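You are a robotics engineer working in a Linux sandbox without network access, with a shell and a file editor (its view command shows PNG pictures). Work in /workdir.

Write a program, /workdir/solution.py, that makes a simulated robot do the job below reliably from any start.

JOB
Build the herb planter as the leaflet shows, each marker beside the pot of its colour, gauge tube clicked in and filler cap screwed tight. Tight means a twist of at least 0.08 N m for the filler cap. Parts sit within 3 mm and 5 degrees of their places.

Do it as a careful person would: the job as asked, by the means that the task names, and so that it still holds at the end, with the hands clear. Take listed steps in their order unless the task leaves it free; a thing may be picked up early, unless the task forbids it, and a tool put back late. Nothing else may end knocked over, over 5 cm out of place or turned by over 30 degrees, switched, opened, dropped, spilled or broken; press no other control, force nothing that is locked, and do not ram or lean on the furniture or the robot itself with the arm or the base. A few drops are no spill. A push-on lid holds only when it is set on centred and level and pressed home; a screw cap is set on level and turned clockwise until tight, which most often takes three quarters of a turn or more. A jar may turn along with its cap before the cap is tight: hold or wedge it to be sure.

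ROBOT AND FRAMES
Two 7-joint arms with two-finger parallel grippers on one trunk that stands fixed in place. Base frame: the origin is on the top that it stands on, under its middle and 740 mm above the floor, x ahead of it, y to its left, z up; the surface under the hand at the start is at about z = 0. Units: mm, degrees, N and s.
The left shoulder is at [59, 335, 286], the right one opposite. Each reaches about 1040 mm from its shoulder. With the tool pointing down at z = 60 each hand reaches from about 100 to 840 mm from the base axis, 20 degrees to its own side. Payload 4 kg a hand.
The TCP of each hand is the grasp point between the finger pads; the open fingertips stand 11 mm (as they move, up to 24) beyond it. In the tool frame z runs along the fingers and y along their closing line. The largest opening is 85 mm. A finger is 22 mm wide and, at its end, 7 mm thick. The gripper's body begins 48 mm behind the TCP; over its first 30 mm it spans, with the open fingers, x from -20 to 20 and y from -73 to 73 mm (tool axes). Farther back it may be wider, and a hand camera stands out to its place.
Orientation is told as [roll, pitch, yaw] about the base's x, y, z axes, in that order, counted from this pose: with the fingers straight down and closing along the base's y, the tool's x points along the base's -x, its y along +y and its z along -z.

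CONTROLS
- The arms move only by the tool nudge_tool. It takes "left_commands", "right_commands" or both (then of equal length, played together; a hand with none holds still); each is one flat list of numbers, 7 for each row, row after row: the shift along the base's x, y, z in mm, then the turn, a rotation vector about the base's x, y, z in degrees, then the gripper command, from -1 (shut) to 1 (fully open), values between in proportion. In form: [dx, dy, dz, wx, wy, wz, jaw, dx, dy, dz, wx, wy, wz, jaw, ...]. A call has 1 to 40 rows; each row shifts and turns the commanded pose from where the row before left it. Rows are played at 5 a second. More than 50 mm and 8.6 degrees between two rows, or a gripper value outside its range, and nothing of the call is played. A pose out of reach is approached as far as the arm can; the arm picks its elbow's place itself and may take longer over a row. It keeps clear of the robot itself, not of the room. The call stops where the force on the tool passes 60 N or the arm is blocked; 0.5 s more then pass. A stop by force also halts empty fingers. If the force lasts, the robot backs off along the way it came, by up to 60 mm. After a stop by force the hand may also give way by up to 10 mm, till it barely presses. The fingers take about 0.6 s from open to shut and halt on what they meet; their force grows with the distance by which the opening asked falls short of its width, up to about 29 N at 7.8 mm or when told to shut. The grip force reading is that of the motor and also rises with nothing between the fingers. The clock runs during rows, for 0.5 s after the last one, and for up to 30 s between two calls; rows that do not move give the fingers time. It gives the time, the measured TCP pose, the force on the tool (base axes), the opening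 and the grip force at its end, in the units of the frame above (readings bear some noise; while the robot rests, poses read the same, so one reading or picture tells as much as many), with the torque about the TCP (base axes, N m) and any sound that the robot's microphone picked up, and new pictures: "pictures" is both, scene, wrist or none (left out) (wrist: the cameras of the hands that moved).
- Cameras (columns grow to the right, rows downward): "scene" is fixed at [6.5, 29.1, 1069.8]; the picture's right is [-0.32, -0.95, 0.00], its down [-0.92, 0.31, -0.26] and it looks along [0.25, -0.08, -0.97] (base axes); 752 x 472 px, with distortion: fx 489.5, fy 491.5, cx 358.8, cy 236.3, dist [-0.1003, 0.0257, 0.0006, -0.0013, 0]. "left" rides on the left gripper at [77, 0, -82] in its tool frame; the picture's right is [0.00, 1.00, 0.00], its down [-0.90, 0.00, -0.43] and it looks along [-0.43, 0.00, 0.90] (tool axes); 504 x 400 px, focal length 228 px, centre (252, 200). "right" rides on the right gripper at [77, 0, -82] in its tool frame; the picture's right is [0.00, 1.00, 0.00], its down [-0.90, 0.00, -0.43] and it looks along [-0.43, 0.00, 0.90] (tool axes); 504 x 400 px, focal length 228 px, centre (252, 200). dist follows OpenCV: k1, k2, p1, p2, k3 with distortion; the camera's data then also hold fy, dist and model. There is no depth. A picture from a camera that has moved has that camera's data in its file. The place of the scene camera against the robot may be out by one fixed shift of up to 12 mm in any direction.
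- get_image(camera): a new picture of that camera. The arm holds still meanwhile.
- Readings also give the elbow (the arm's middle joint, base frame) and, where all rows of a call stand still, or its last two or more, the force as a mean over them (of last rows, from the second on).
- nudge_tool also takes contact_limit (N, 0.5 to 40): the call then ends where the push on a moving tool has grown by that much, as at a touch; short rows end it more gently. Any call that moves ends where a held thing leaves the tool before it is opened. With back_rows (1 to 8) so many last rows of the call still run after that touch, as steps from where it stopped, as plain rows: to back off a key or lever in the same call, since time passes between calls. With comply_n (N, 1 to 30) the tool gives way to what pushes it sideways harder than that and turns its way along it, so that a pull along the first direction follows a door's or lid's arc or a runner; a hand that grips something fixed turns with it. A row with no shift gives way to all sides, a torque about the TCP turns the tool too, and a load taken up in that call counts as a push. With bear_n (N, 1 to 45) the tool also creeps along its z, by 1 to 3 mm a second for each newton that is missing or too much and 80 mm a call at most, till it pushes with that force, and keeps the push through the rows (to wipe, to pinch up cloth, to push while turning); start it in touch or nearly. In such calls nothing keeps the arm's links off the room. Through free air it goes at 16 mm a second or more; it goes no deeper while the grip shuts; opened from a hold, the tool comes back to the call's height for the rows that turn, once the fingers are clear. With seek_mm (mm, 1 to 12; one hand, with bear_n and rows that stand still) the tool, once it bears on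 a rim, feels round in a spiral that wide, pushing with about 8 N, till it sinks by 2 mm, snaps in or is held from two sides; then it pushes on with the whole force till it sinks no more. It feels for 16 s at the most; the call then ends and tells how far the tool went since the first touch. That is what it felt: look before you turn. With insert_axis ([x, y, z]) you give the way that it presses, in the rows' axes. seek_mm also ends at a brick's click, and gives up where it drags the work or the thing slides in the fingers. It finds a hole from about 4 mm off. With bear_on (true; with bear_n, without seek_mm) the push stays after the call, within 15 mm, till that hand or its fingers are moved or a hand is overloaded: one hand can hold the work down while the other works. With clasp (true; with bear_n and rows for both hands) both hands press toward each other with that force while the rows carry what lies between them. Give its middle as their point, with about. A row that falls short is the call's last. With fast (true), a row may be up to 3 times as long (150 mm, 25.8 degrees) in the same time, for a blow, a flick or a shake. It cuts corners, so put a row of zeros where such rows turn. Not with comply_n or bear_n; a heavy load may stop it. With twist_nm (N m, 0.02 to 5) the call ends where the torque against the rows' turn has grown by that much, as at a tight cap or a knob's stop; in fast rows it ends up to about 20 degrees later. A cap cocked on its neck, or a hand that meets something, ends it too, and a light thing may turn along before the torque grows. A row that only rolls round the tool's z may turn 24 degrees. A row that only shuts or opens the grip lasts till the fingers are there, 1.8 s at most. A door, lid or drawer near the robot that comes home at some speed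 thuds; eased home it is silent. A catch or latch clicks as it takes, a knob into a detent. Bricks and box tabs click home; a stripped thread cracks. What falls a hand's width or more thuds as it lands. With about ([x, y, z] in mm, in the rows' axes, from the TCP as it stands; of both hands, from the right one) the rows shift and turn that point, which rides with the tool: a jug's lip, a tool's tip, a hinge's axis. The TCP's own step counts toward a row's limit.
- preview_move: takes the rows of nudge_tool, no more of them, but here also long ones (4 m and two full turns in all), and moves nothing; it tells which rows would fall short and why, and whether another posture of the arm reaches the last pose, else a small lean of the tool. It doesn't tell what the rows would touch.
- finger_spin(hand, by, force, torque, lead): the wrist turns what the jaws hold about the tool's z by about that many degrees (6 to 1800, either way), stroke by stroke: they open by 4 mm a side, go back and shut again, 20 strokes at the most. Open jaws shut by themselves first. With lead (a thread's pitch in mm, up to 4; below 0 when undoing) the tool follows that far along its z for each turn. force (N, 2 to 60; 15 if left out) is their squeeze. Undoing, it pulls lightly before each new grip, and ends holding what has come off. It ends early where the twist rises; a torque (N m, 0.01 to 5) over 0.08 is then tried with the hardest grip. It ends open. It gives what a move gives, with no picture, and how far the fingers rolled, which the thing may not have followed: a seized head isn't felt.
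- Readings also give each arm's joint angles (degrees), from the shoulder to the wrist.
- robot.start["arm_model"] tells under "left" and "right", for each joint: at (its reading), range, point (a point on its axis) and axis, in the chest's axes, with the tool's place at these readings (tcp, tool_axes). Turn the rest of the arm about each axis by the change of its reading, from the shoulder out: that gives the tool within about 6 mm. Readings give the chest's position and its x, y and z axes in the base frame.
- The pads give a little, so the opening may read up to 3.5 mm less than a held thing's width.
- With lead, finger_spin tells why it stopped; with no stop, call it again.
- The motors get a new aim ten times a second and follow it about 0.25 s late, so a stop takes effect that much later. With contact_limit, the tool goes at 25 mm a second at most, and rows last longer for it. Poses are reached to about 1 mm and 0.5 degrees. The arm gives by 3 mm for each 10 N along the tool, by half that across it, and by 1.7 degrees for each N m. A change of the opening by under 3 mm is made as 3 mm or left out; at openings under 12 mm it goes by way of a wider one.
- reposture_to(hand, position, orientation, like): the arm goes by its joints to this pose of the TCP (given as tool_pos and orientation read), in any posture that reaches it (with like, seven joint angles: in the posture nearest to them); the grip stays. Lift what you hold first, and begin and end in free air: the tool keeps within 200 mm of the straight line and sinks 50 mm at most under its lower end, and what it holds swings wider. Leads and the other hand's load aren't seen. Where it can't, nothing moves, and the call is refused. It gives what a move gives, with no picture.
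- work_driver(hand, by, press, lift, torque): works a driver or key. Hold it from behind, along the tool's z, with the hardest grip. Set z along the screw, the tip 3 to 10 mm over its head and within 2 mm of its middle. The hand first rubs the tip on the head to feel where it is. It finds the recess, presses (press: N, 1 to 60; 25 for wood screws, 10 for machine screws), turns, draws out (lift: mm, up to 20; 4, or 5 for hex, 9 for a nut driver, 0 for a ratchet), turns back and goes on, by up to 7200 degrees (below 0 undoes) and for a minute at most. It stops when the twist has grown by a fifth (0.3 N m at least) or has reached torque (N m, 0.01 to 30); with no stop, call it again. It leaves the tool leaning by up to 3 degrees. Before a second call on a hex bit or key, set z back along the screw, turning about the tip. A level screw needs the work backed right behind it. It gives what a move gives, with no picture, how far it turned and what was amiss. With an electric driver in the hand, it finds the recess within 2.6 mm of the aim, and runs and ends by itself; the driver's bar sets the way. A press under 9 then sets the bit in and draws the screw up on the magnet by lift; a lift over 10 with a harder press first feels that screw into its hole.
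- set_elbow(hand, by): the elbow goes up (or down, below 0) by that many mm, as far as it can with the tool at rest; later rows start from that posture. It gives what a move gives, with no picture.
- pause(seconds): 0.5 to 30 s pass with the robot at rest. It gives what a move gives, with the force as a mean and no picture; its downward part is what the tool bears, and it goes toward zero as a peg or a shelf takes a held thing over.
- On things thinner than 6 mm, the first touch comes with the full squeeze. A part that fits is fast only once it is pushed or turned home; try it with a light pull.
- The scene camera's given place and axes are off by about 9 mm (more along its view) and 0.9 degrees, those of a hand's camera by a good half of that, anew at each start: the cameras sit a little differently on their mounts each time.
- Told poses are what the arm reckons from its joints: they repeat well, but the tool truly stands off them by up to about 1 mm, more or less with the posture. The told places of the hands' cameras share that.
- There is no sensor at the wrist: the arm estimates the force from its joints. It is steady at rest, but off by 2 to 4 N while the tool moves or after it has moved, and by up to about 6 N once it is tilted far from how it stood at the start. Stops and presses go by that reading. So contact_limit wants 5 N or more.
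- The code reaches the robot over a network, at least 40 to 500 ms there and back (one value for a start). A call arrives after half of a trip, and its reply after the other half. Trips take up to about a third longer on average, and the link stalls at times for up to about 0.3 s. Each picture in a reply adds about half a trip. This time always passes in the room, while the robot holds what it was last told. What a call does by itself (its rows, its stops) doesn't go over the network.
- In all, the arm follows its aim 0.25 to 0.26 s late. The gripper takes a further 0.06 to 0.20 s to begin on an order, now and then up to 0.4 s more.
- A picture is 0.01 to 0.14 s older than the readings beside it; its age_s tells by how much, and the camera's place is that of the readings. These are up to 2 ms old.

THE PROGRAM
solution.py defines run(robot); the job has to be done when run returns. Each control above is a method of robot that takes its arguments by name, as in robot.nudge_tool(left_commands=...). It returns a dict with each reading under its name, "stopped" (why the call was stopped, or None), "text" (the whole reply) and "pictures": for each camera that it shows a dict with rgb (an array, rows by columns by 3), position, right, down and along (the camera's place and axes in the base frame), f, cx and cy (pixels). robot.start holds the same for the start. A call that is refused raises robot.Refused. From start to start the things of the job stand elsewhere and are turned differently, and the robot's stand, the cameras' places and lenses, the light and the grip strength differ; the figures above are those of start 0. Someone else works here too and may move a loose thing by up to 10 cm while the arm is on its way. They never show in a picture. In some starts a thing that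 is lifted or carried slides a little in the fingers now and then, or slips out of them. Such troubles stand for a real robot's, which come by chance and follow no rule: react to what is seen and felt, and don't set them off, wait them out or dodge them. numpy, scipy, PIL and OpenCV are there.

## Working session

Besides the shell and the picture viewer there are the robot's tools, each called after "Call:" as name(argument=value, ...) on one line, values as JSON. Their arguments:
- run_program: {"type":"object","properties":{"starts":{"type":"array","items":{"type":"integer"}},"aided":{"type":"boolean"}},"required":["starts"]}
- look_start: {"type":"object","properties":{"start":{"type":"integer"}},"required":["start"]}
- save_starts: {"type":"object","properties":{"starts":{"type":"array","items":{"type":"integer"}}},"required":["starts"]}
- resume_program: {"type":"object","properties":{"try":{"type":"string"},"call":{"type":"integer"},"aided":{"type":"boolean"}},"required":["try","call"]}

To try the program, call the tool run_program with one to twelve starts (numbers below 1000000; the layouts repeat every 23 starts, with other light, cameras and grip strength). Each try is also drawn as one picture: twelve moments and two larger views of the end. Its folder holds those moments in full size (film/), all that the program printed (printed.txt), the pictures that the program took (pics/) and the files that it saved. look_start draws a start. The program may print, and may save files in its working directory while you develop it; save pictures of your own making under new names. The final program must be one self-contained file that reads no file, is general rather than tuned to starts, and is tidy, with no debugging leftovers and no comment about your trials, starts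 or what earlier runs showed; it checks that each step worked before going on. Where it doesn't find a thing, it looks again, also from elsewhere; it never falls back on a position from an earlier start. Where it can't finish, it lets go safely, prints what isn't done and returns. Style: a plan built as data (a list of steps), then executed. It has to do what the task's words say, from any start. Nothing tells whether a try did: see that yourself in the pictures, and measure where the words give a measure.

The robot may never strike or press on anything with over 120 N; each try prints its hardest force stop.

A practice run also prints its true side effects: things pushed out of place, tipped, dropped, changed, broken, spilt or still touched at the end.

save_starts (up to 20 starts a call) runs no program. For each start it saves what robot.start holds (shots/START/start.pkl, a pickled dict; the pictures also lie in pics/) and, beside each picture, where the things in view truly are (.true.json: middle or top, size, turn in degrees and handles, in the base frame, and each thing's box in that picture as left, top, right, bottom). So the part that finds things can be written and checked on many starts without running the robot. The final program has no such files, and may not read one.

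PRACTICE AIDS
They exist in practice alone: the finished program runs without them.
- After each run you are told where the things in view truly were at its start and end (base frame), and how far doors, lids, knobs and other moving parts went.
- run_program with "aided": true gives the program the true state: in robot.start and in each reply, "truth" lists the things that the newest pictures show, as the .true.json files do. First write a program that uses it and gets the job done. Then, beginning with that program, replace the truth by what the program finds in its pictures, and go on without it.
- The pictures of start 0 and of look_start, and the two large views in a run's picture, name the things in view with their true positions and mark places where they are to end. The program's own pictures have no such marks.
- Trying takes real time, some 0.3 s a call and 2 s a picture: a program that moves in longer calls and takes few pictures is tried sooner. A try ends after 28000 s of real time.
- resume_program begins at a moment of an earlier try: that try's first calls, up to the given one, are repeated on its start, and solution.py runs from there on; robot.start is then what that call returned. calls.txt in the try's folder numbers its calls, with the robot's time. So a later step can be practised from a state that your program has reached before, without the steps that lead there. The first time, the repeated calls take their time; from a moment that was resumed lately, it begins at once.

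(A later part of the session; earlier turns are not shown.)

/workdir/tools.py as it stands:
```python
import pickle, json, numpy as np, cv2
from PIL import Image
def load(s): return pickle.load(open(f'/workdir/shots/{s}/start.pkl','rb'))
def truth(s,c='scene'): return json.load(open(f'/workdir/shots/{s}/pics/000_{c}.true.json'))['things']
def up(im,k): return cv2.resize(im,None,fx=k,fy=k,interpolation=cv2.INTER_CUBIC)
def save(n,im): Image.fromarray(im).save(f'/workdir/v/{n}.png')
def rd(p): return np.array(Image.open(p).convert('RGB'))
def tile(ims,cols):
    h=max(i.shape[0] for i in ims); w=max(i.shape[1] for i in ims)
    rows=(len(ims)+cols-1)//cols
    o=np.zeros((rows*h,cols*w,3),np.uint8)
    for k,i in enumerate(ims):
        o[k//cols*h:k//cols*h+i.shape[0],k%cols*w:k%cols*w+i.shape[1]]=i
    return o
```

View /workdir/v/a.png

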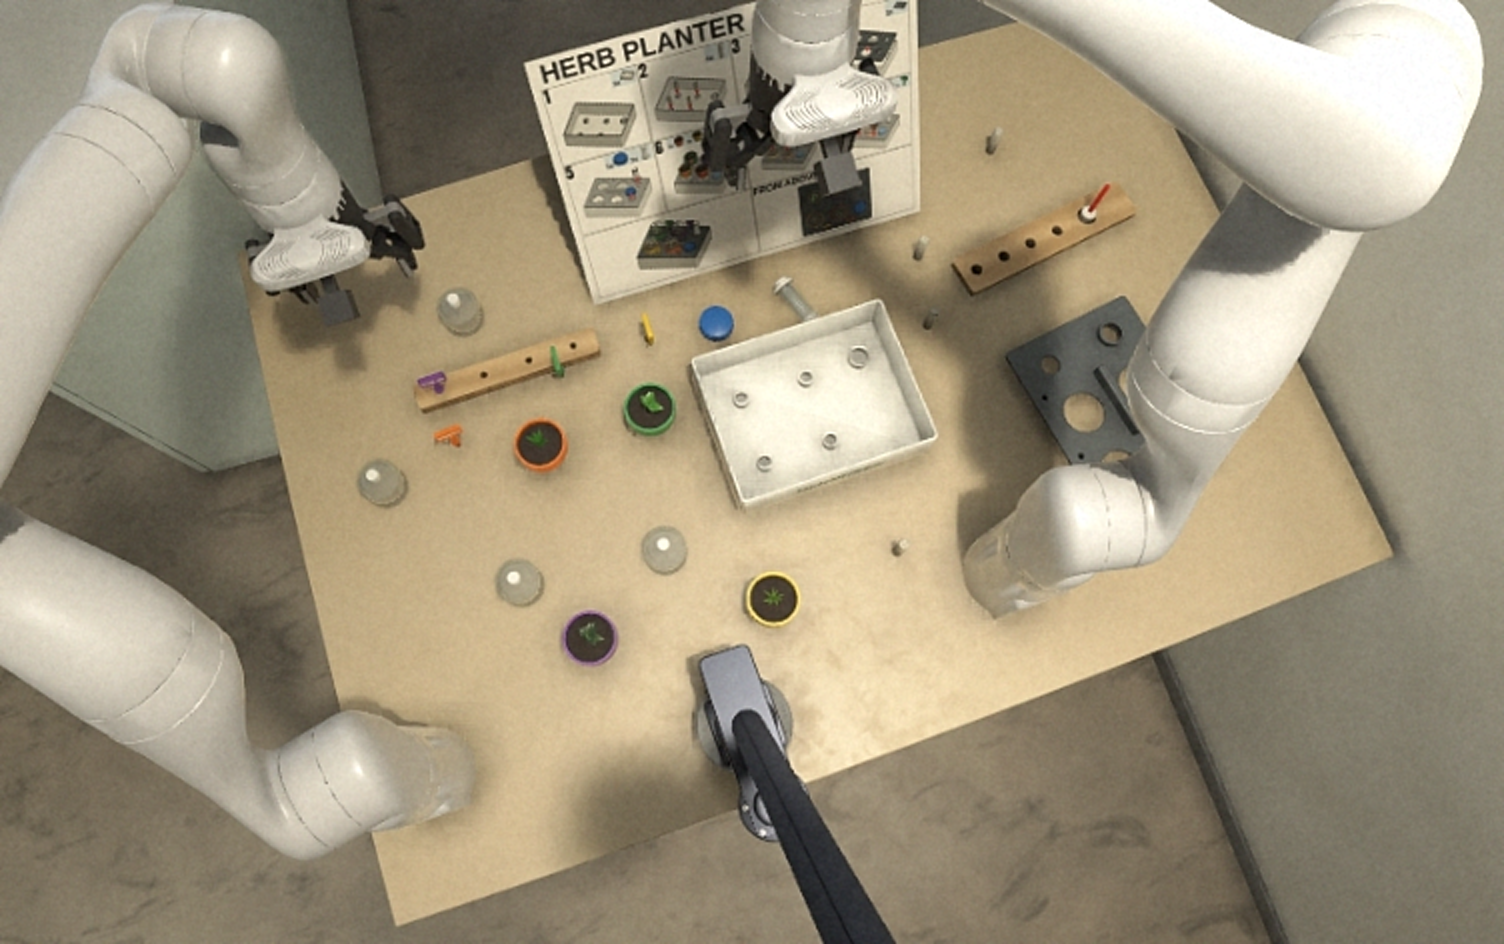

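View /workdir/v/b.png

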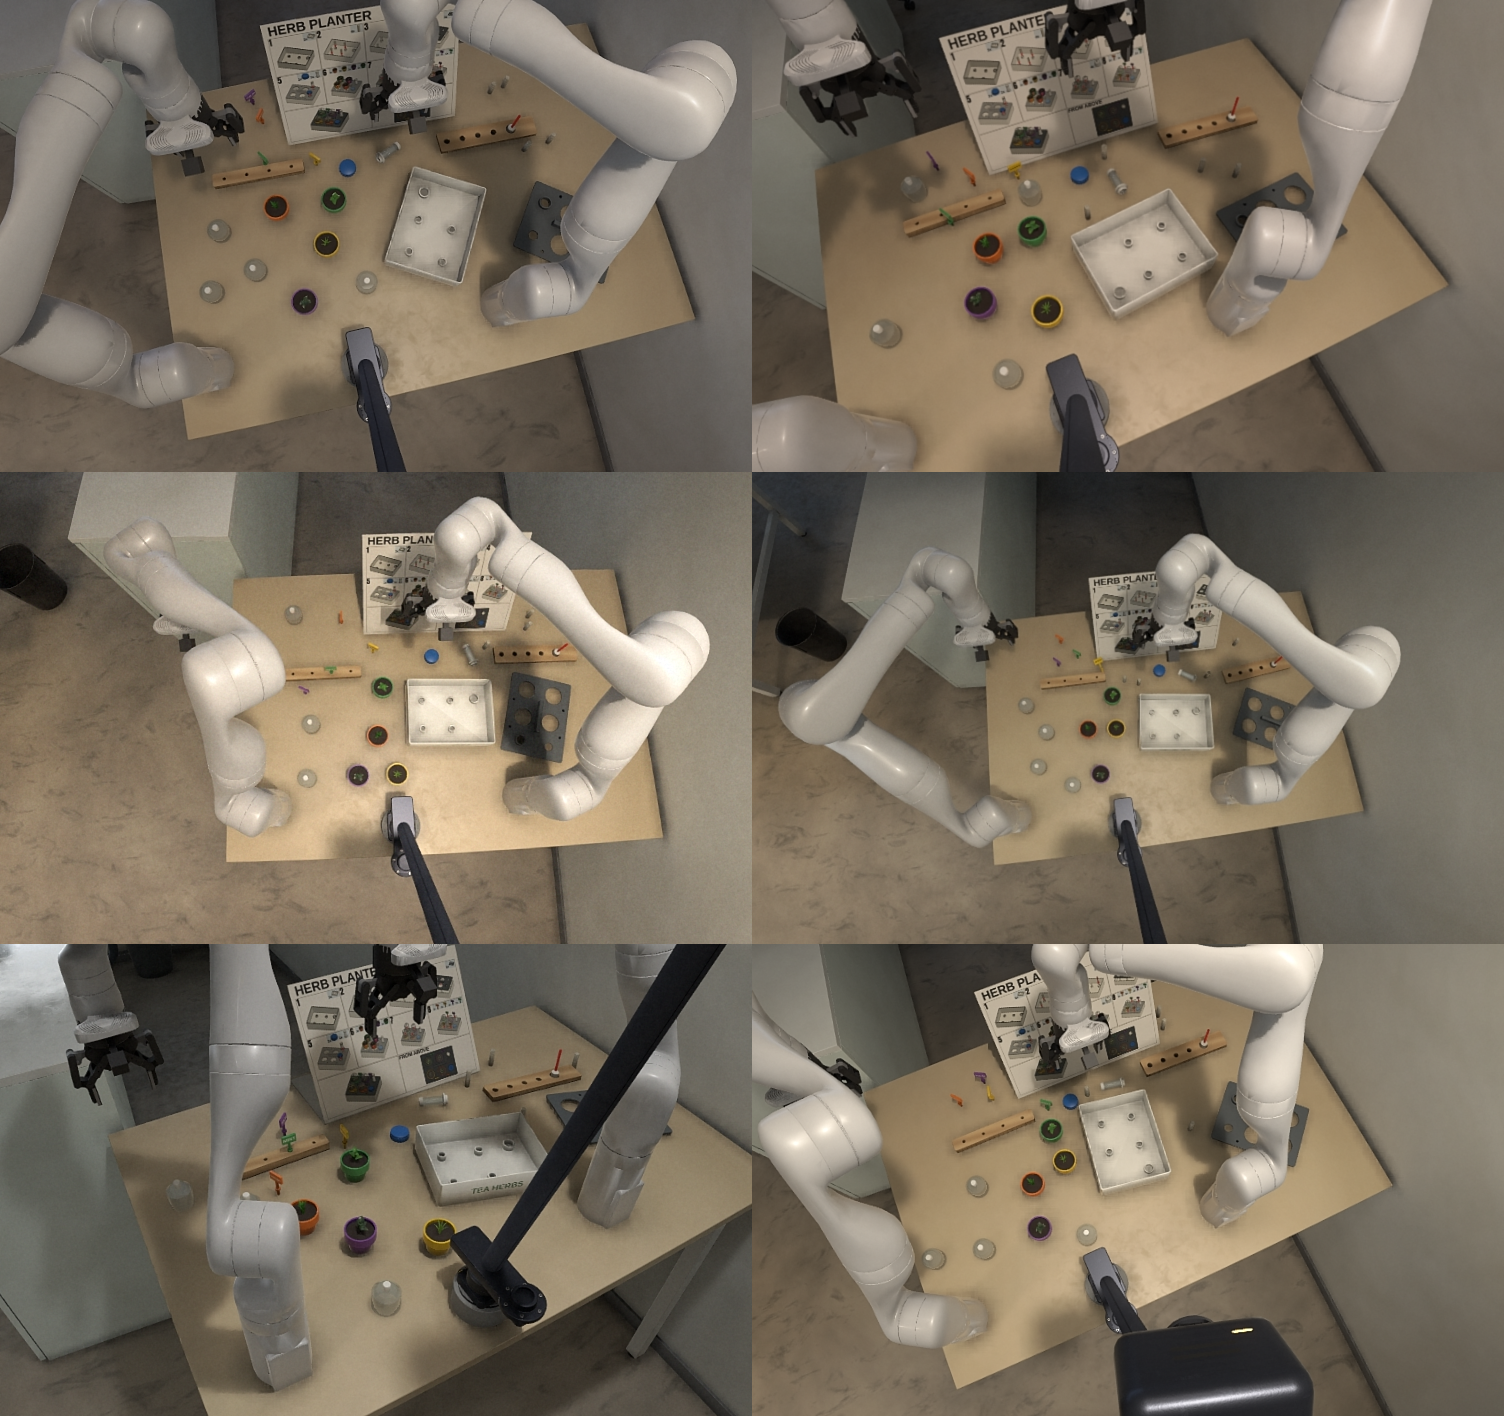

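```bash
cd /workdir; python3 -c "
from tools import *
save('a',tile([load(i)['pictures']['scene']['rgb'] for i in range(7,13)],2))
save('b',tile([load(i)['pictures']['scene']['rgb'] for i in range(13,19)],2))
save('c',tile([load(i)['pictures']['scene']['rgb'] for i in range(19,25)],2))
for i in range(26):
    s=load(i); p=s['pictures']['scene']
    print(i,p['position'],p['along'],p['f'],p['rgb'].shape,s['left_tool_pos'],s['right_tool_pos'],s['left_orientation'],s['right_orientation'],s['chest position'],s['pictures']['left']['f'],s['pictures']['right']['f'], s['pictures']['left']['rgb'].shape, s['pictures']['left'].get('dist'))
"
```

```text
0 [   6.5   29.1 1069.8] [ 0.2458 -0.0822 -0.9658] 489.5 (472, 752, 3) [497.9, 216.7, 251.7] [423.8, -178.0, 354.5] [0.0, 0.0, 0.0] [0.1, -0.1, 0.1] [-0.2, -0.1, 285.7] 228.1 228.1 (400, 504, 3) None
1 [  45.3   23.5 1093.2] [ 0.2353 -0.0509 -0.9706] 481.4 (472, 752, 3) [419.6, 188.5, 343.9] [432.5, -157.0, 298.3] [-0.1, -0.1, 0.0] [0.0, 0.0, 0.0] [0.0, -0.1, 285.8] 228.1 228.1 (400, 504, 3) None
2 [-88.8 -28.1 785.8] [ 0.4426 -0.1749 -0.8795] 431.9 (472, 752, 3) [442.7, 123.9, 339.4] [410.7, -207.1, 352.9] [0.0, 0.0, -0.1] [0.0, 0.0, -0.1] [-0.0, 0.1, 285.7] 228.1 228.1 (400, 504, 3) None
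3 [  58.5  113.8 1148.4] [ 0.219  -0.0097 -0.9757] 417.7 (472, 752, 3) [462.9, 435.1, 269.2] [454.1, -74.3, 293.8] [0.0, 0.0, -0.1] [0.0, 0.0, 0.0] [-0.3, -0.0, 285.8] 228.1 228.1 (400, 504, 3) None
4 [  80.6   43.  1117.4] [ 0.2533 -0.0326 -0.9668] 349.9 (472, 752, 3) [509.3, 293.9, 281.1] [438.8, -137.4, 319.5] [0.0, -0.1, 0.1] [0.1, 0.0, 0.0] [0.2, -0.0, 285.9] 228.1 228.1 (400, 504, 3) None
5 [-409.1  432.3  845.9] [ 0.6417 -0.3431 -0.6859] 603.2 (472, 752, 3) [506.1, 404.7, 249.0] [372.8, -43.9, 314.1] [0.0, 0.0, 0.0] [0.0, -0.2, 0.1] [-0.1, -0.2, 285.9] 228.1 228.1 (400, 504, 3) None
6 [ -62.7   30.1 1130.2] [ 0.2437 -0.1055 -0.9641] 458.0 (472, 752, 3) [522.6, 357.2, 315.0] [441.6, -126.4, 267.1] [0.0, 0.0, -0.1] [0.0, 0.1, 0.0] [0.0, 0.1, 285.6] 228.1 228.1 (400, 504, 3) None
7 [ -59.6 -304.7 1459.8] [ 0.2493  0.1316 -0.9594] 603.2 (472, 752, 3) [443.2, 314.8, 263.7] [376.2, -24.2, 279.3] [-0.1, -0.1, 0.0] [0.0, 0.0, 0.0] [-0.2, 0.2, 285.8] 228.1 228.1 (400, 504, 3) None
8 [-98.  -19.1 776.9] [ 0.3463 -0.1068 -0.932 ] 380.8 (472, 752, 3) [486.9, 427.9, 334.6] [447.0, -108.5, 280.8] [0.0, 0.0, 0.0] [0.0, 0.0, 0.0] [-0.0, -0.1, 285.8] 228.1 228.1 (400, 504, 3) None
9 [  -9.9  -65.7 1086.9] [ 0.2961  0.0685 -0.9527] 454.1 (472, 752, 3) [477.6, 259.7, 267.1] [451.5, -84.3, 345.1] [0.0, 0.0, 0.0] [0.1, 0.0, -0.1] [0.1, 0.1, 285.8] 228.1 228.1 (400, 504, 3) None
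10 [-941.2 1403.5 1390. ] [ 0.5616 -0.6006 -0.5691] 603.2 (472, 752, 3) [460.2, 468.8, 331.2] [374.1, 32.2, 248.7] [0.0, 0.0, 0.0] [0.2, 0.1, -0.2] [-0.1, -0.1, 285.6] 228.1 228.1 (400, 504, 3) None
11 [-820.5  878.5 1168.5] [ 0.6206 -0.5152 -0.5911] 603.2 (472, 752, 3) [457.3, 293.6, 353.9] [374.3, -38.1, 293.6] [0.1, -0.1, 0.0] [0.0, -0.1, 0.0] [-0.0, -0.0, 285.8] 228.1 228.1 (400, 504, 3) None
12 [ -16.8   71.  1126.4] [ 0.2041 -0.1013 -0.9737] 433.3 (472, 752, 3) [429.8, 164.4, 340.6] [442.0, -126.8, 313.3] [0.0, 0.0, 0.0] [0.0, 0.0, 0.0] [-0.0, -0.1, 285.7] 228.1 228.1 (400, 504, 3) None
13 [  67.2  145.1 1071.9] [ 0.2354 -0.1295 -0.9632] 390.1 (472, 752, 3) [396.8, 232.9, 322.9] [368.1, -76.7, 338.6] [-0.1, -0.1, -0.1] [0.1, 0.0, 0.1] [-0.1, 0.0, 286.0] 228.1 228.1 (400, 504, 3) None
14 [  39.1  -90.2 1129.1] [ 0.1365 -0.0418 -0.9898] 368.4 (472, 752, 3) [404.1, 218.7, 353.5] [493.7, -227.9, 281.4] [0.0, -0.1, 0.0] [0.0, 0.0, 0.0] [-0.0, 0.1, 285.8] 228.1 228.1 (400, 504, 3) None
15 [-101.7  264.3 1009.9] [ 0.3308 -0.2599 -0.9072] 421.2 (472, 752, 3) [397.4, 230.2, 297.0] [432.5, -157.0, 251.8] [0.0, 0.0, 0.0] [-0.1, -0.1, 0.0] [-0.0, 0.0, 285.7] 228.1 228.1 (400, 504, 3) None
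16 [ -55.    22.6 1128.1] [ 0.2576 -0.0253 -0.9659] 507.6 (472, 752, 3) [385.8, 250.3, 341.8] [440.4, -131.9, 321.0] [0.0, 0.0, 0.0] [0.0, 0.0, 0.0] [0.1, 0.0, 285.9] 228.1 228.1 (400, 504, 3) None
17 [-545.  1276.8 1061.5] [ 0.5328 -0.6275 -0.5678] 603.2 (472, 752, 3) [470.5, 587.3, 280.0] [373.6, 44.9, 321.1] [0.0, 0.0, 0.1] [0.1, 0.0, 0.0] [-0.0, 0.0, 285.8] 228.1 228.1 (400, 504, 3) None
18 [ -36.3   25.3 1067. ] [ 0.242  -0.0035 -0.9703] 394.3 (472, 752, 3) [382.6, 254.2, 354.8] [436.3, -146.5, 354.9] [0.1, 0.0, 0.0] [-0.1, -0.2, -0.1] [0.1, 0.1, 285.6] 228.1 228.1 (400, 504, 3) None
19 [-124.4  352.4  995.6] [ 0.393  -0.296  -0.8706] 450.3 (472, 752, 3) [444.5, 313.5, 276.9] [451.6, -86.4, 251.6] [0.0, -0.1, 0.0] [0.0, 0.0, 0.0] [-0.1, 0.2, 285.8] 228.1 228.1 (400, 504, 3) None
20 [-658.  1618.  1364.1] [ 0.4216 -0.71   -0.564 ] 603.2 (472, 752, 3) [421.7, 455.8, 339.0] [376.1, 5.1, 271.0] [0.0, 0.0, 0.0] [0.0, 0.0, 0.0] [0.1, 0.2, 285.8] 228.1 228.1 (400, 504, 3) None
21 [-394.9  904.1 1318.1] [ 0.3948 -0.5712 -0.7196] 603.2 (472, 752, 3) [464.2, 283.9, 288.1] [371.2, -58.0, 301.0] [0.0, -0.2, -0.1] [0.0, -0.2, 0.0] [0.1, -0.1, 285.8] 228.1 228.1 (400, 504, 3) None
22 [ -66.9  103.6 1113.5] [ 0.2514 -0.162  -0.9542] 427.2 (472, 752, 3) [421.7, 183.6, 303.2] [435.2, -148.4, 317.5] [0.1, -0.1, -0.3] [0.0, 0.0, 0.0] [0.0, -0.1, 285.8] 228.1 228.1 (400, 504, 3) None
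23 [  48.6  -14.1 1088.8] [ 0.1977 -0.0259 -0.9799] 506.2 (472, 752, 3) [479.0, 256.2, 255.7] [418.7, -190.3, 344.2] [-0.1, 0.0, 0.1] [0.0, -0.1, 0.0] [-0.1, 0.2, 285.9] 228.1 228.1 (400, 504, 3) None
24 [-563.3  746.9  532.5] [ 0.6763 -0.6639 -0.3191] 603.2 (472, 752, 3) [472.1, 268.6, 247.6] [448.3, -103.4, 273.4] [0.0, 0.1, 0.0] [0.0, 0.0, 0.0] [0.1, -0.2, 285.8] 228.1 228.1 (400, 504, 3) None
25 [-203.1  369.7  819.1] [ 0.4902 -0.4255 -0.7607] 529.5 (472, 752, 3) [431.0, 160.6, 323.7] [488.7, -238.3, 269.4] [-0.1, 0.0, -0.1] [0.0, -0.1, -0.1] [0.0, -0.1, 285.8] 228.1 228.1 (400, 504, 3) None
```

View /workdir/v/a.png

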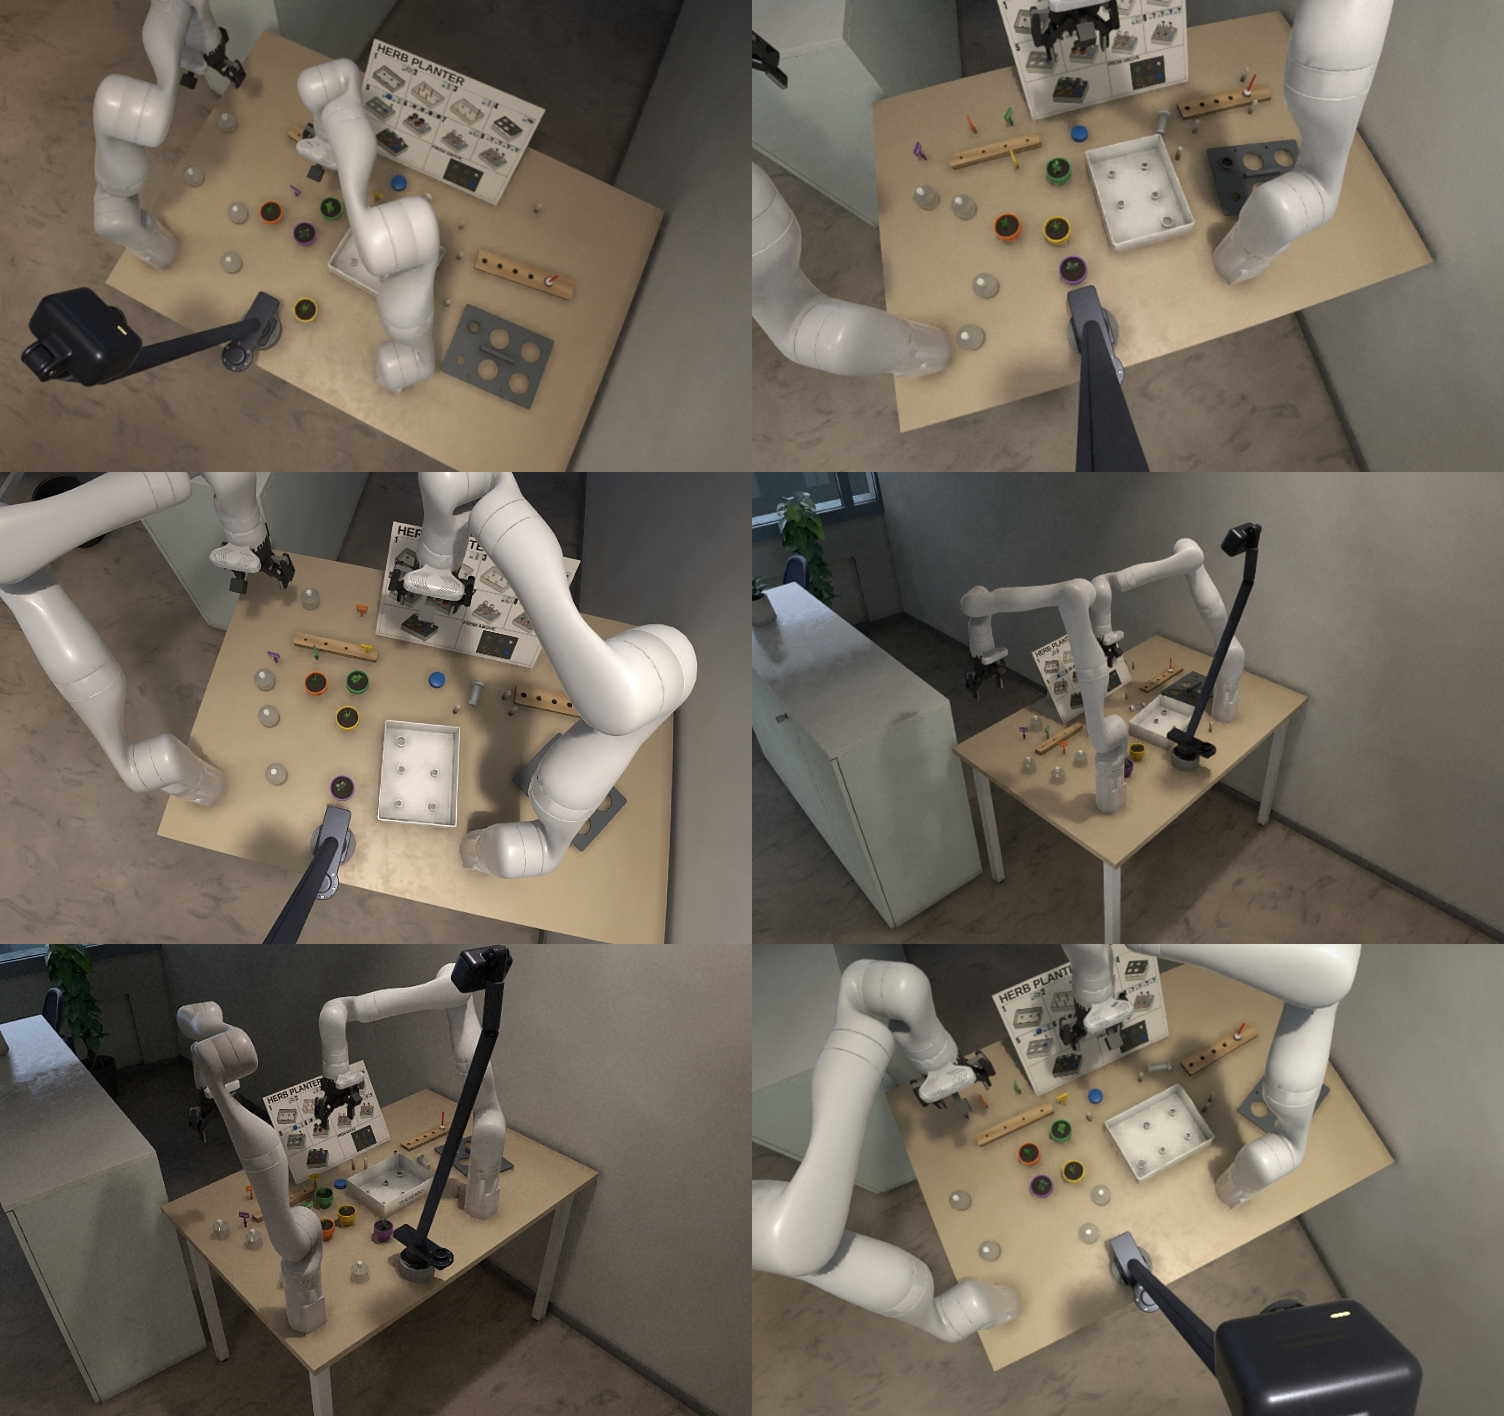

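View /workdir/v/b.png

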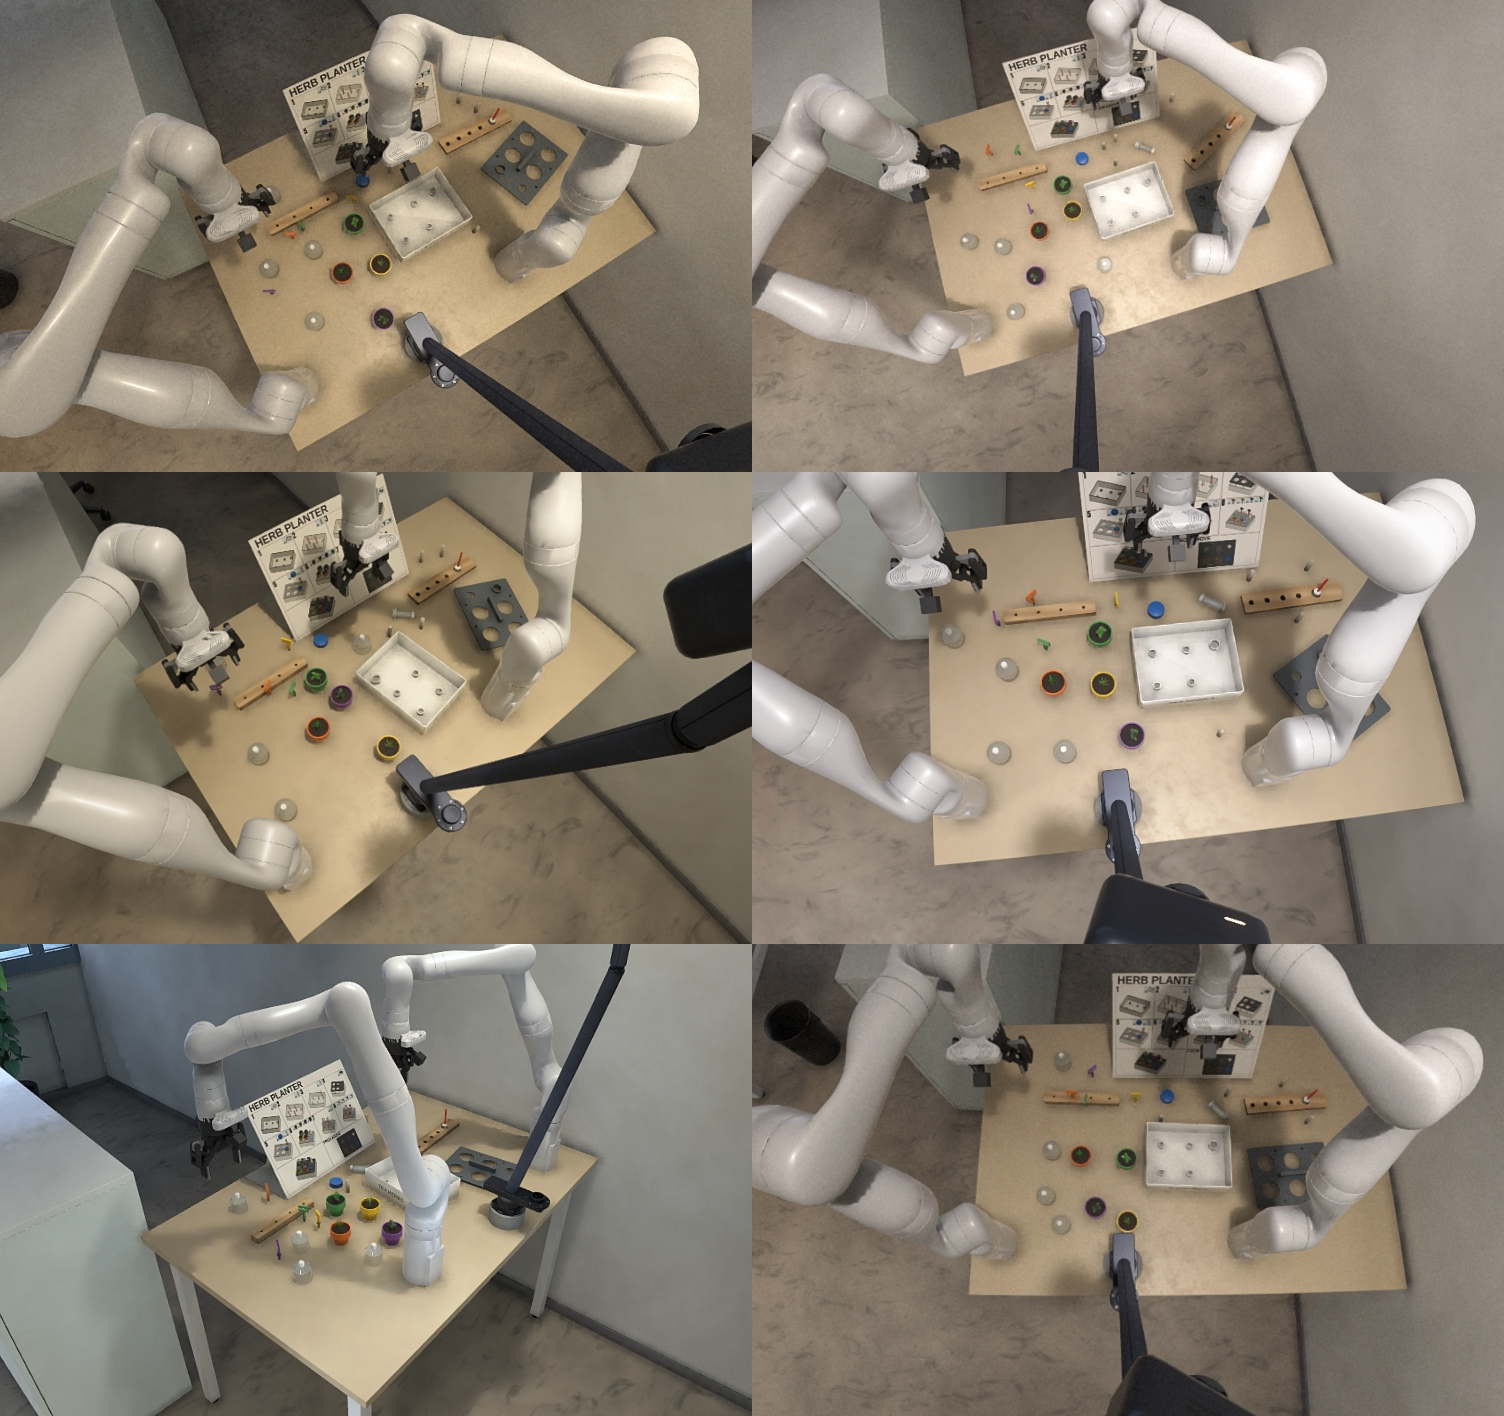

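View /workdir/v/c.png

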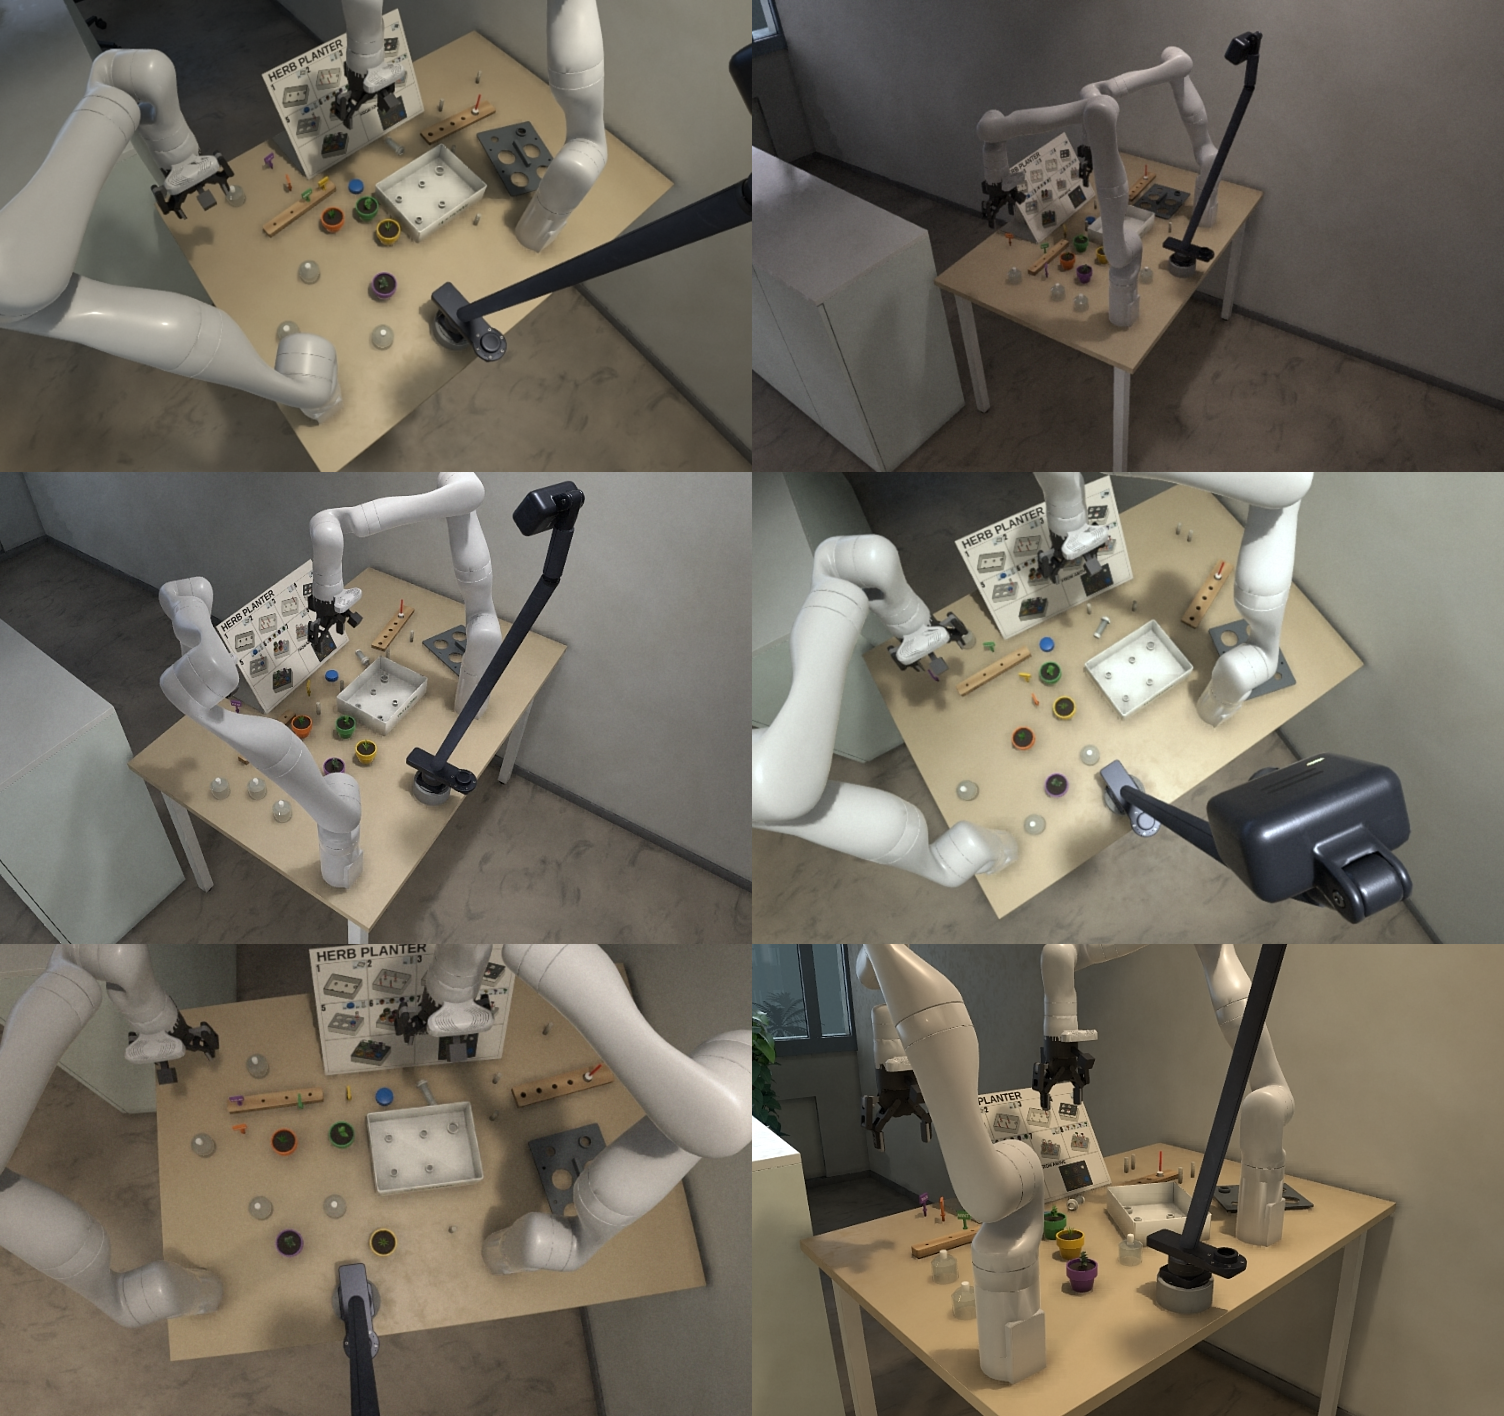

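```bash
cd /workdir; cat >> tools.py <<'EOF'
def ray(p,u,v):
    if 'dist' in p and p['dist'] is not None:
        K=np.array([[p['f'],0,p['cx']],[0,p.get('fy',p['f']),p['cy']],[0,0,1]])
        x,y=cv2.undistortPoints(np.array([[[u,v]]],float),K,np.array(p['dist'],float))[0,0]
    else: x,y=(u-p['cx'])/p['f'],(v-p['cy'])/p['f']
    d=np.array(p['along'])+x*np.array(p['right'])+y*np.array(p['down'])
    return np.array(p['position'],float),d/np.linalg.norm(d)
def onz(p,u,v,z=0):
    o,d=ray(p,u,v); return o+d*(z-o[2])/d[2]
def tri(rays):
    A=np.zeros((3,3));b=np.zeros(3)
    for o,d in rays:
        M=np.eye(3)-np.outer(d,d);A+=M;b+=M@o
    return np.linalg.solve(A,b)
def proj(p,X):
    X=np.asarray(X,float)-np.array(p['position'])
    z=X@np.array(p['along']);x=X@np.array(p['right'])/z;y=X@np.array(p['down'])/z
    return np.stack([p['cx']+p['f']*x,p['cy']+p['f']*y],-1)
EOF
python3 -c "
from tools import *
s=load(0);P=s['pictures']
print(onz(P['scene'],597/2,302/2),onz(P['scene'],919/2,210/2))
print(onz(P['right'],131,178),onz(P['right'],345,178))
print(tri([ray(P['scene'],525/2,62/2),ray(P['right'],400,362)]))
print('table',[onz(P['scene'],u/2,v/2).round() for u,v in [(398,925),(1392,553),(240,255),(1075,5)]])
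save('a',tile([up(P['right']['rgb'][::-1,::-1].copy(),2)],1))
"
```

```text
[523.29791857   7.78749272   0.        ] [ 517.02594709 -404.14105103    0.        ]
[ 506.69860222 -422.76708479    0.        ] [505.53197039  11.09658931   0.        ]
[661.65297347   9.91499967 264.85089637]
table [array([-74., 404.,   0.]), array([ -61., -775.,    0.]), array([730., 410.,   0.]), array([ 744., -729.,    0.])]
```

View /workdir/v/a.png

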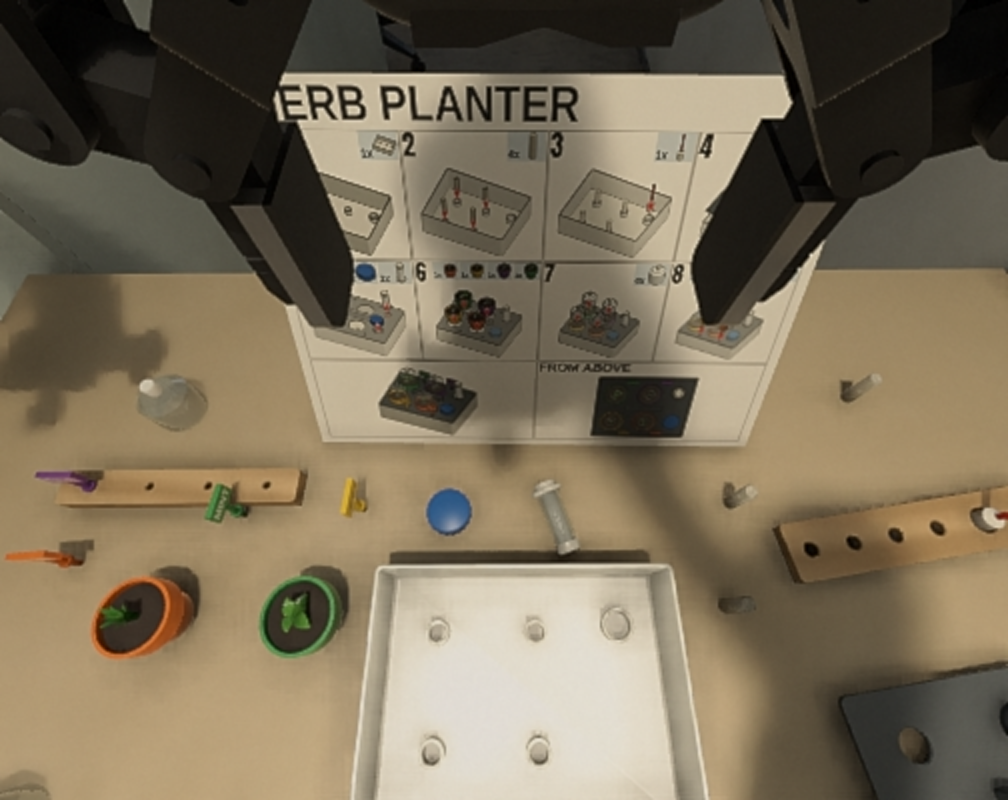

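```bash
cd /workdir; cat > lib0.py <<'EOF'
import numpy as np, cv2, pickle, time
from scipy.spatial.transform import Rotation as Rot
R0=np.diag([-1.,1,-1])
def ori(r,p,y): return Rot.from_euler('xyz',[r,p,y],degrees=True).as_matrix()@R0
CAM=np.array([77.,0,-82])
class Bot:
    def __init__(s,robot):
        s.r=robot; s.last=robot.start; s.jaw={'left':1.,'right':1.}; s.n=0
    def pose(s,h): return np.array(s.last[h+'_tool_pos'],float),ori(*s.last[h+'_orientation'])
    def rows(s,h,p,R,jaw=None,step=40,ang=8):
        p0,Rc=s.pose(h)
        if jaw is not None: s.jaw[h]=jaw
        d=np.array(p,float)-p0; w=Rot.from_matrix(R@Rc.T).as_rotvec(degrees=True)
        n=int(max(1,np.ceil(np.linalg.norm(d)/step),np.ceil(np.linalg.norm(w)/ang)))
        return [list(d/n)+list(w/n)+[s.jaw[h]]]*n
    def play(s,h,rows,**k):
        s.last=s.r.nudge_tool(**{h+'_commands':[float(x) for r in rows for x in r]},**k)
        if s.last['stopped']: print('STOP',s.last['stopped'])
        return s.last
    def go(s,h,p,R,jaw=None,step=40,hold=1,**k):
        rows=s.rows(h,p,R,jaw,step)+[[0]*6+[s.jaw[h]]]*hold
        s.play(h,rows,**k)
        print(h,np.round(p,1),'->',s.last[h+'_tool_pos'],s.last[h+'_orientation'],s.last[h+'_ft_force'],s.last[h+'_gripper_width'],s.last[h+'_joint angles'],'t',s.last['t'])
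        return s.last
    def snap(s,h,name=None):
        r=s.r.get_image(camera=h); p=r['pictures'][h]
        p['tool']=s.pose(h) if h!='scene' else None
        pickle.dump(p,open(f'{name or s.n}.pkl','wb')); s.n+=1
        return p
EOF
cat lib0.py > solution.py; cat >> solution.py <<'EOF'
def run(robot):
    b=Bot(robot)
    R=ori(0,-35,0)
    n=np.array([-0.866,0,0.5]); upv=np.array([0.5,0,0.866]); o=np.array([512.,-200,0])
    b.go('left',[400,350,300],ori(0,0,0))
    b.go('right',[380,-200,330],R)
    print(b.last['text'])
    def look(y,s,d,name):
        c=o+upv*s+n*d; c[1]=y
        b.go('right',c-R@CAM,R); b.snap('right',name)
    look(-200,210,330,'all')
    for s in (270,190,110):
        for y in (-50,-150,-250,-350):
            look(y,s,165,f'l_{s}_{-y}')
        look(-50,s,200,'x')
    print(robot.get_image(camera='scene')['text'])
    print(robot.preview_move(right_commands=[0,0,100,0,0,0,1,0,0,0,0,0,200,1])['text'])
EOF
```

```text
(no output)
```

Call:
run_program(starts=[0], aided=true)

```text
start 0: the program ran to its end; ended at 43 s after 36 calls; force stops 0; side effects: none; picture: runs/003_start0/film.png
truly, at the start (base frame, mm): planter tank middle [305.0, -188.0, 30.0], turned -90.0 degrees; planter deck middle [197.0, -535.0, 16.0], turned 8.0 degrees; wick middle [453.0, -386.0, 23.0], turned -138.0 degrees; green herb pot middle [358.0, -13.0, 36.0], turned -30.0 degrees; clear dome middle [221.0, 182.0, 29.0], turned 4.0 degrees; green marker middle [445.0, 70.0, 28.0], turned -3.0 degrees; wick middle [122.0, -226.0, 23.0], turned -168.0 degrees; purple herb pot middle [136.0, 125.0, 36.0], turned -27.0 degrees; clear dome middle [380.0, 299.0, 29.0], turned 30.0 degrees; purple marker middle [467.0, 209.0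, 33.0], turned -90.0 degrees; wick middle [364.0, -363.0, 23.0], turned -104.0 degrees; yellow herb pot middle [112.0, -72.0, 36.0], turned -11.0 degrees; clear dome middle [554.0, 161.0, 29.0], turned 1.0 degrees; yellow marker middle [449.0, -41.0, 28.0], turned -2.0 degrees; wick middle [563.0, -534.0, 23.0], turned 101.0 degrees; orange herb pot middle [358.0, 115.0, 36.0], turned -37.0 degrees
truly, at the end (base frame, mm): planter tank middle [305.0, -188.0, 30.0], turned -90.0 degrees; planter deck middle [197.0, -535.0, 16.0], turned 8.0 degrees; wick middle [453.0, -386.0, 23.0], turned -138.0 degrees; green herb pot middle [358.0, -13.0, 36.0], turned -30.0 degrees; clear dome middle [221.0, 182.0, 29.0], turned 4.0 degrees; green marker middle [445.0, 70.0, 28.0], turned -3.0 degrees; wick middle [122.0, -226.0, 23.0], turned -168.0 degrees; purple herb pot middle [136.0, 125.0, 36.0], turned -27.0 degrees; clear dome middle [380.0, 299.0, 29.0], turned 30.0 degrees; purple marker middle [467.0, 209.0, 33.0], turned -90.0 degrees; wick middle [364.0, -363.0, 23.0], turned -104.0 degrees; yellow herb pot middle [112.0, -72.0, 36.0], turned -11.0 degrees; clear dome middle [554.0, 161.0, 29.0], turned 1.0 degrees; yellow marker middle [449.0, -41.0, 28.0], turned -2.0 degrees; orange herb pot middle [358.0, 115.0, 36.0], turned -37.0 degrees; clear dome middle [204.0, 21.0, 29.0], turned 53.0 degrees
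.2, -52.4, 118.6, 10.6, 35.3, 148.9] t 5.5
right [614.2 -50.  293.3] -> [614.3, -49.8, 293.1] [-0.3, -34.9, 0.1] [0.3, -0.3, -1.4] 85.2 [5.6, 34.7, -52.0, 85.8, 63.3, 60.0, 104.7] t 9.0
right [ 614.2 -150.   293.3] -> [613.6, -150.6, 293.2] [-0.2, -35.0, 0.0] [0.1, 0.4, 0.6] 85.2 [-11.5, 28.4, -55.0, 96.0, 59.5, 50.0, 112.1] t 11.0
right [ 614.2 -250.   293.3] -> [614.8, -249.9, 293.9] [0.0, -35.1, 0.1] [0.0, -0.8, -0.8] 85.2 [-30.4, 25.2, -59.3, 101.5, 54.1, 41.4, 125.4] t 13.1
right [ 614.2 -350.   293.3] -> [614.1, -349.7, 293.1] [0.0, -35.1, 0.1] [1.7, 1.0, 0.1] 85.2 [-49.8, 27.3, -66.6, 103.0, 50.4, 37.7, 140.3] t 15.1
right [583.9 -50.  310.8] -> [583.5, -49.4, 309.9] [0.0, -34.9, 0.0] [-0.1, 0.7, -0.8] 85.2 [5.2, 30.6, -53.4, 88.7, 60.7, 60.7, 103.7] t 18.2
right [574.2 -50.  224. ] -> [574.2, -50.4, 224.4] [0.0, -34.9, 0.0] [1.4, -0.3, -1.5] 85.2 [8.8, 34.3, -47.1, 99.1, 70.4, 51.8, 89.6] t 20.3
right [ 574.2 -150.   224. ] -> [574.1, -150.1, 224.5] [0.1, -34.9, 0.0] [0.3, -0.2, -1.6] 85.2 [-7.3, 28.0, -49.1, 109.4, 70.5, 41.2, 94.9] t 22.4
right [ 574.2 -250.   224. ] -> [573.9, -249.7, 223.8] [0.0, -35.0, 0.0] [0.1, 0.7, -1.0] 85.2 [-24.8, 23.7, -50.1, 115.6, 68.1, 29.9, 106.8] t 24.5
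right [ 574.2 -350.   224. ] -> [574.9, -350.3, 224.4] [0.1, -34.9, 0.0] [0.7, 0.9, -1.1] 85.2 [-45.8, 24.7, -55.8, 116.7, 62.1, 23.4, 126.0] t 26.6
right [543.9 -50.  241.5] -> [543.2, -49.9, 240.7] [-0.2, -35.3, 0.0] [1.2, 1.0, -1.1] 85.2 [9.0, 30.8, -49.4, 102.1, 68.8, 53.6, 87.7] t 29.7
right [534.2 -50.  154.8] -> [533.8, -50.0, 155.1] [-0.1, -34.8, -0.1] [0.2, 0.1, -1.5] 85.2 [14.0, 37.6, -43.3, 109.6, 82.6, 48.8, 70.6] t 31.7
right [ 534.2 -150.   154.8] -> [534.2, -150.3, 154.8] [0.1, -35.0, -0.1] [0.7, -0.6, -1.2] 85.2 [0.7, 30.9, -41.4, 121.0, 89.9, 37.5, 69.6] t 33.9
right [ 534.2 -250.   154.8] -> [534.5, -249.7, 155.3] [0.0, -35.0, 0.0] [0.0, -0.6, 0.2] 85.2 [-15.4, 26.3, -39.6, 127.8, 100.2, 25.9, 70.9] t 36.1
right [ 534.2 -350.   154.8] -> [534.2, -349.9, 154.7] [0.0, -35.0, 0.0] [1.0, 0.0, -0.4] 85.2 [-32.5, 24.6, -36.7, 129.7, 114.1, 13.8, 72.4] t 38.2
right [503.9 -50.  172.3] -> [503.8, -49.6, 171.5] [0.0, -34.9, 0.0] [0.2, -0.2, -1.3] 85.2 [14.9, 33.9, -45.0, 112.6, 79.8, 49.9, 69.4] t 41.4
taken
right hand would fall short: row 2 (row 2: joint 7 at its end (1 is at the shoulder); short by 0.0 mm and 118.0 degrees; no clear posture reaches the last pose from here; it does with the tool turned by [24.0, -14.0, -12.0] degrees about the base axes)
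```

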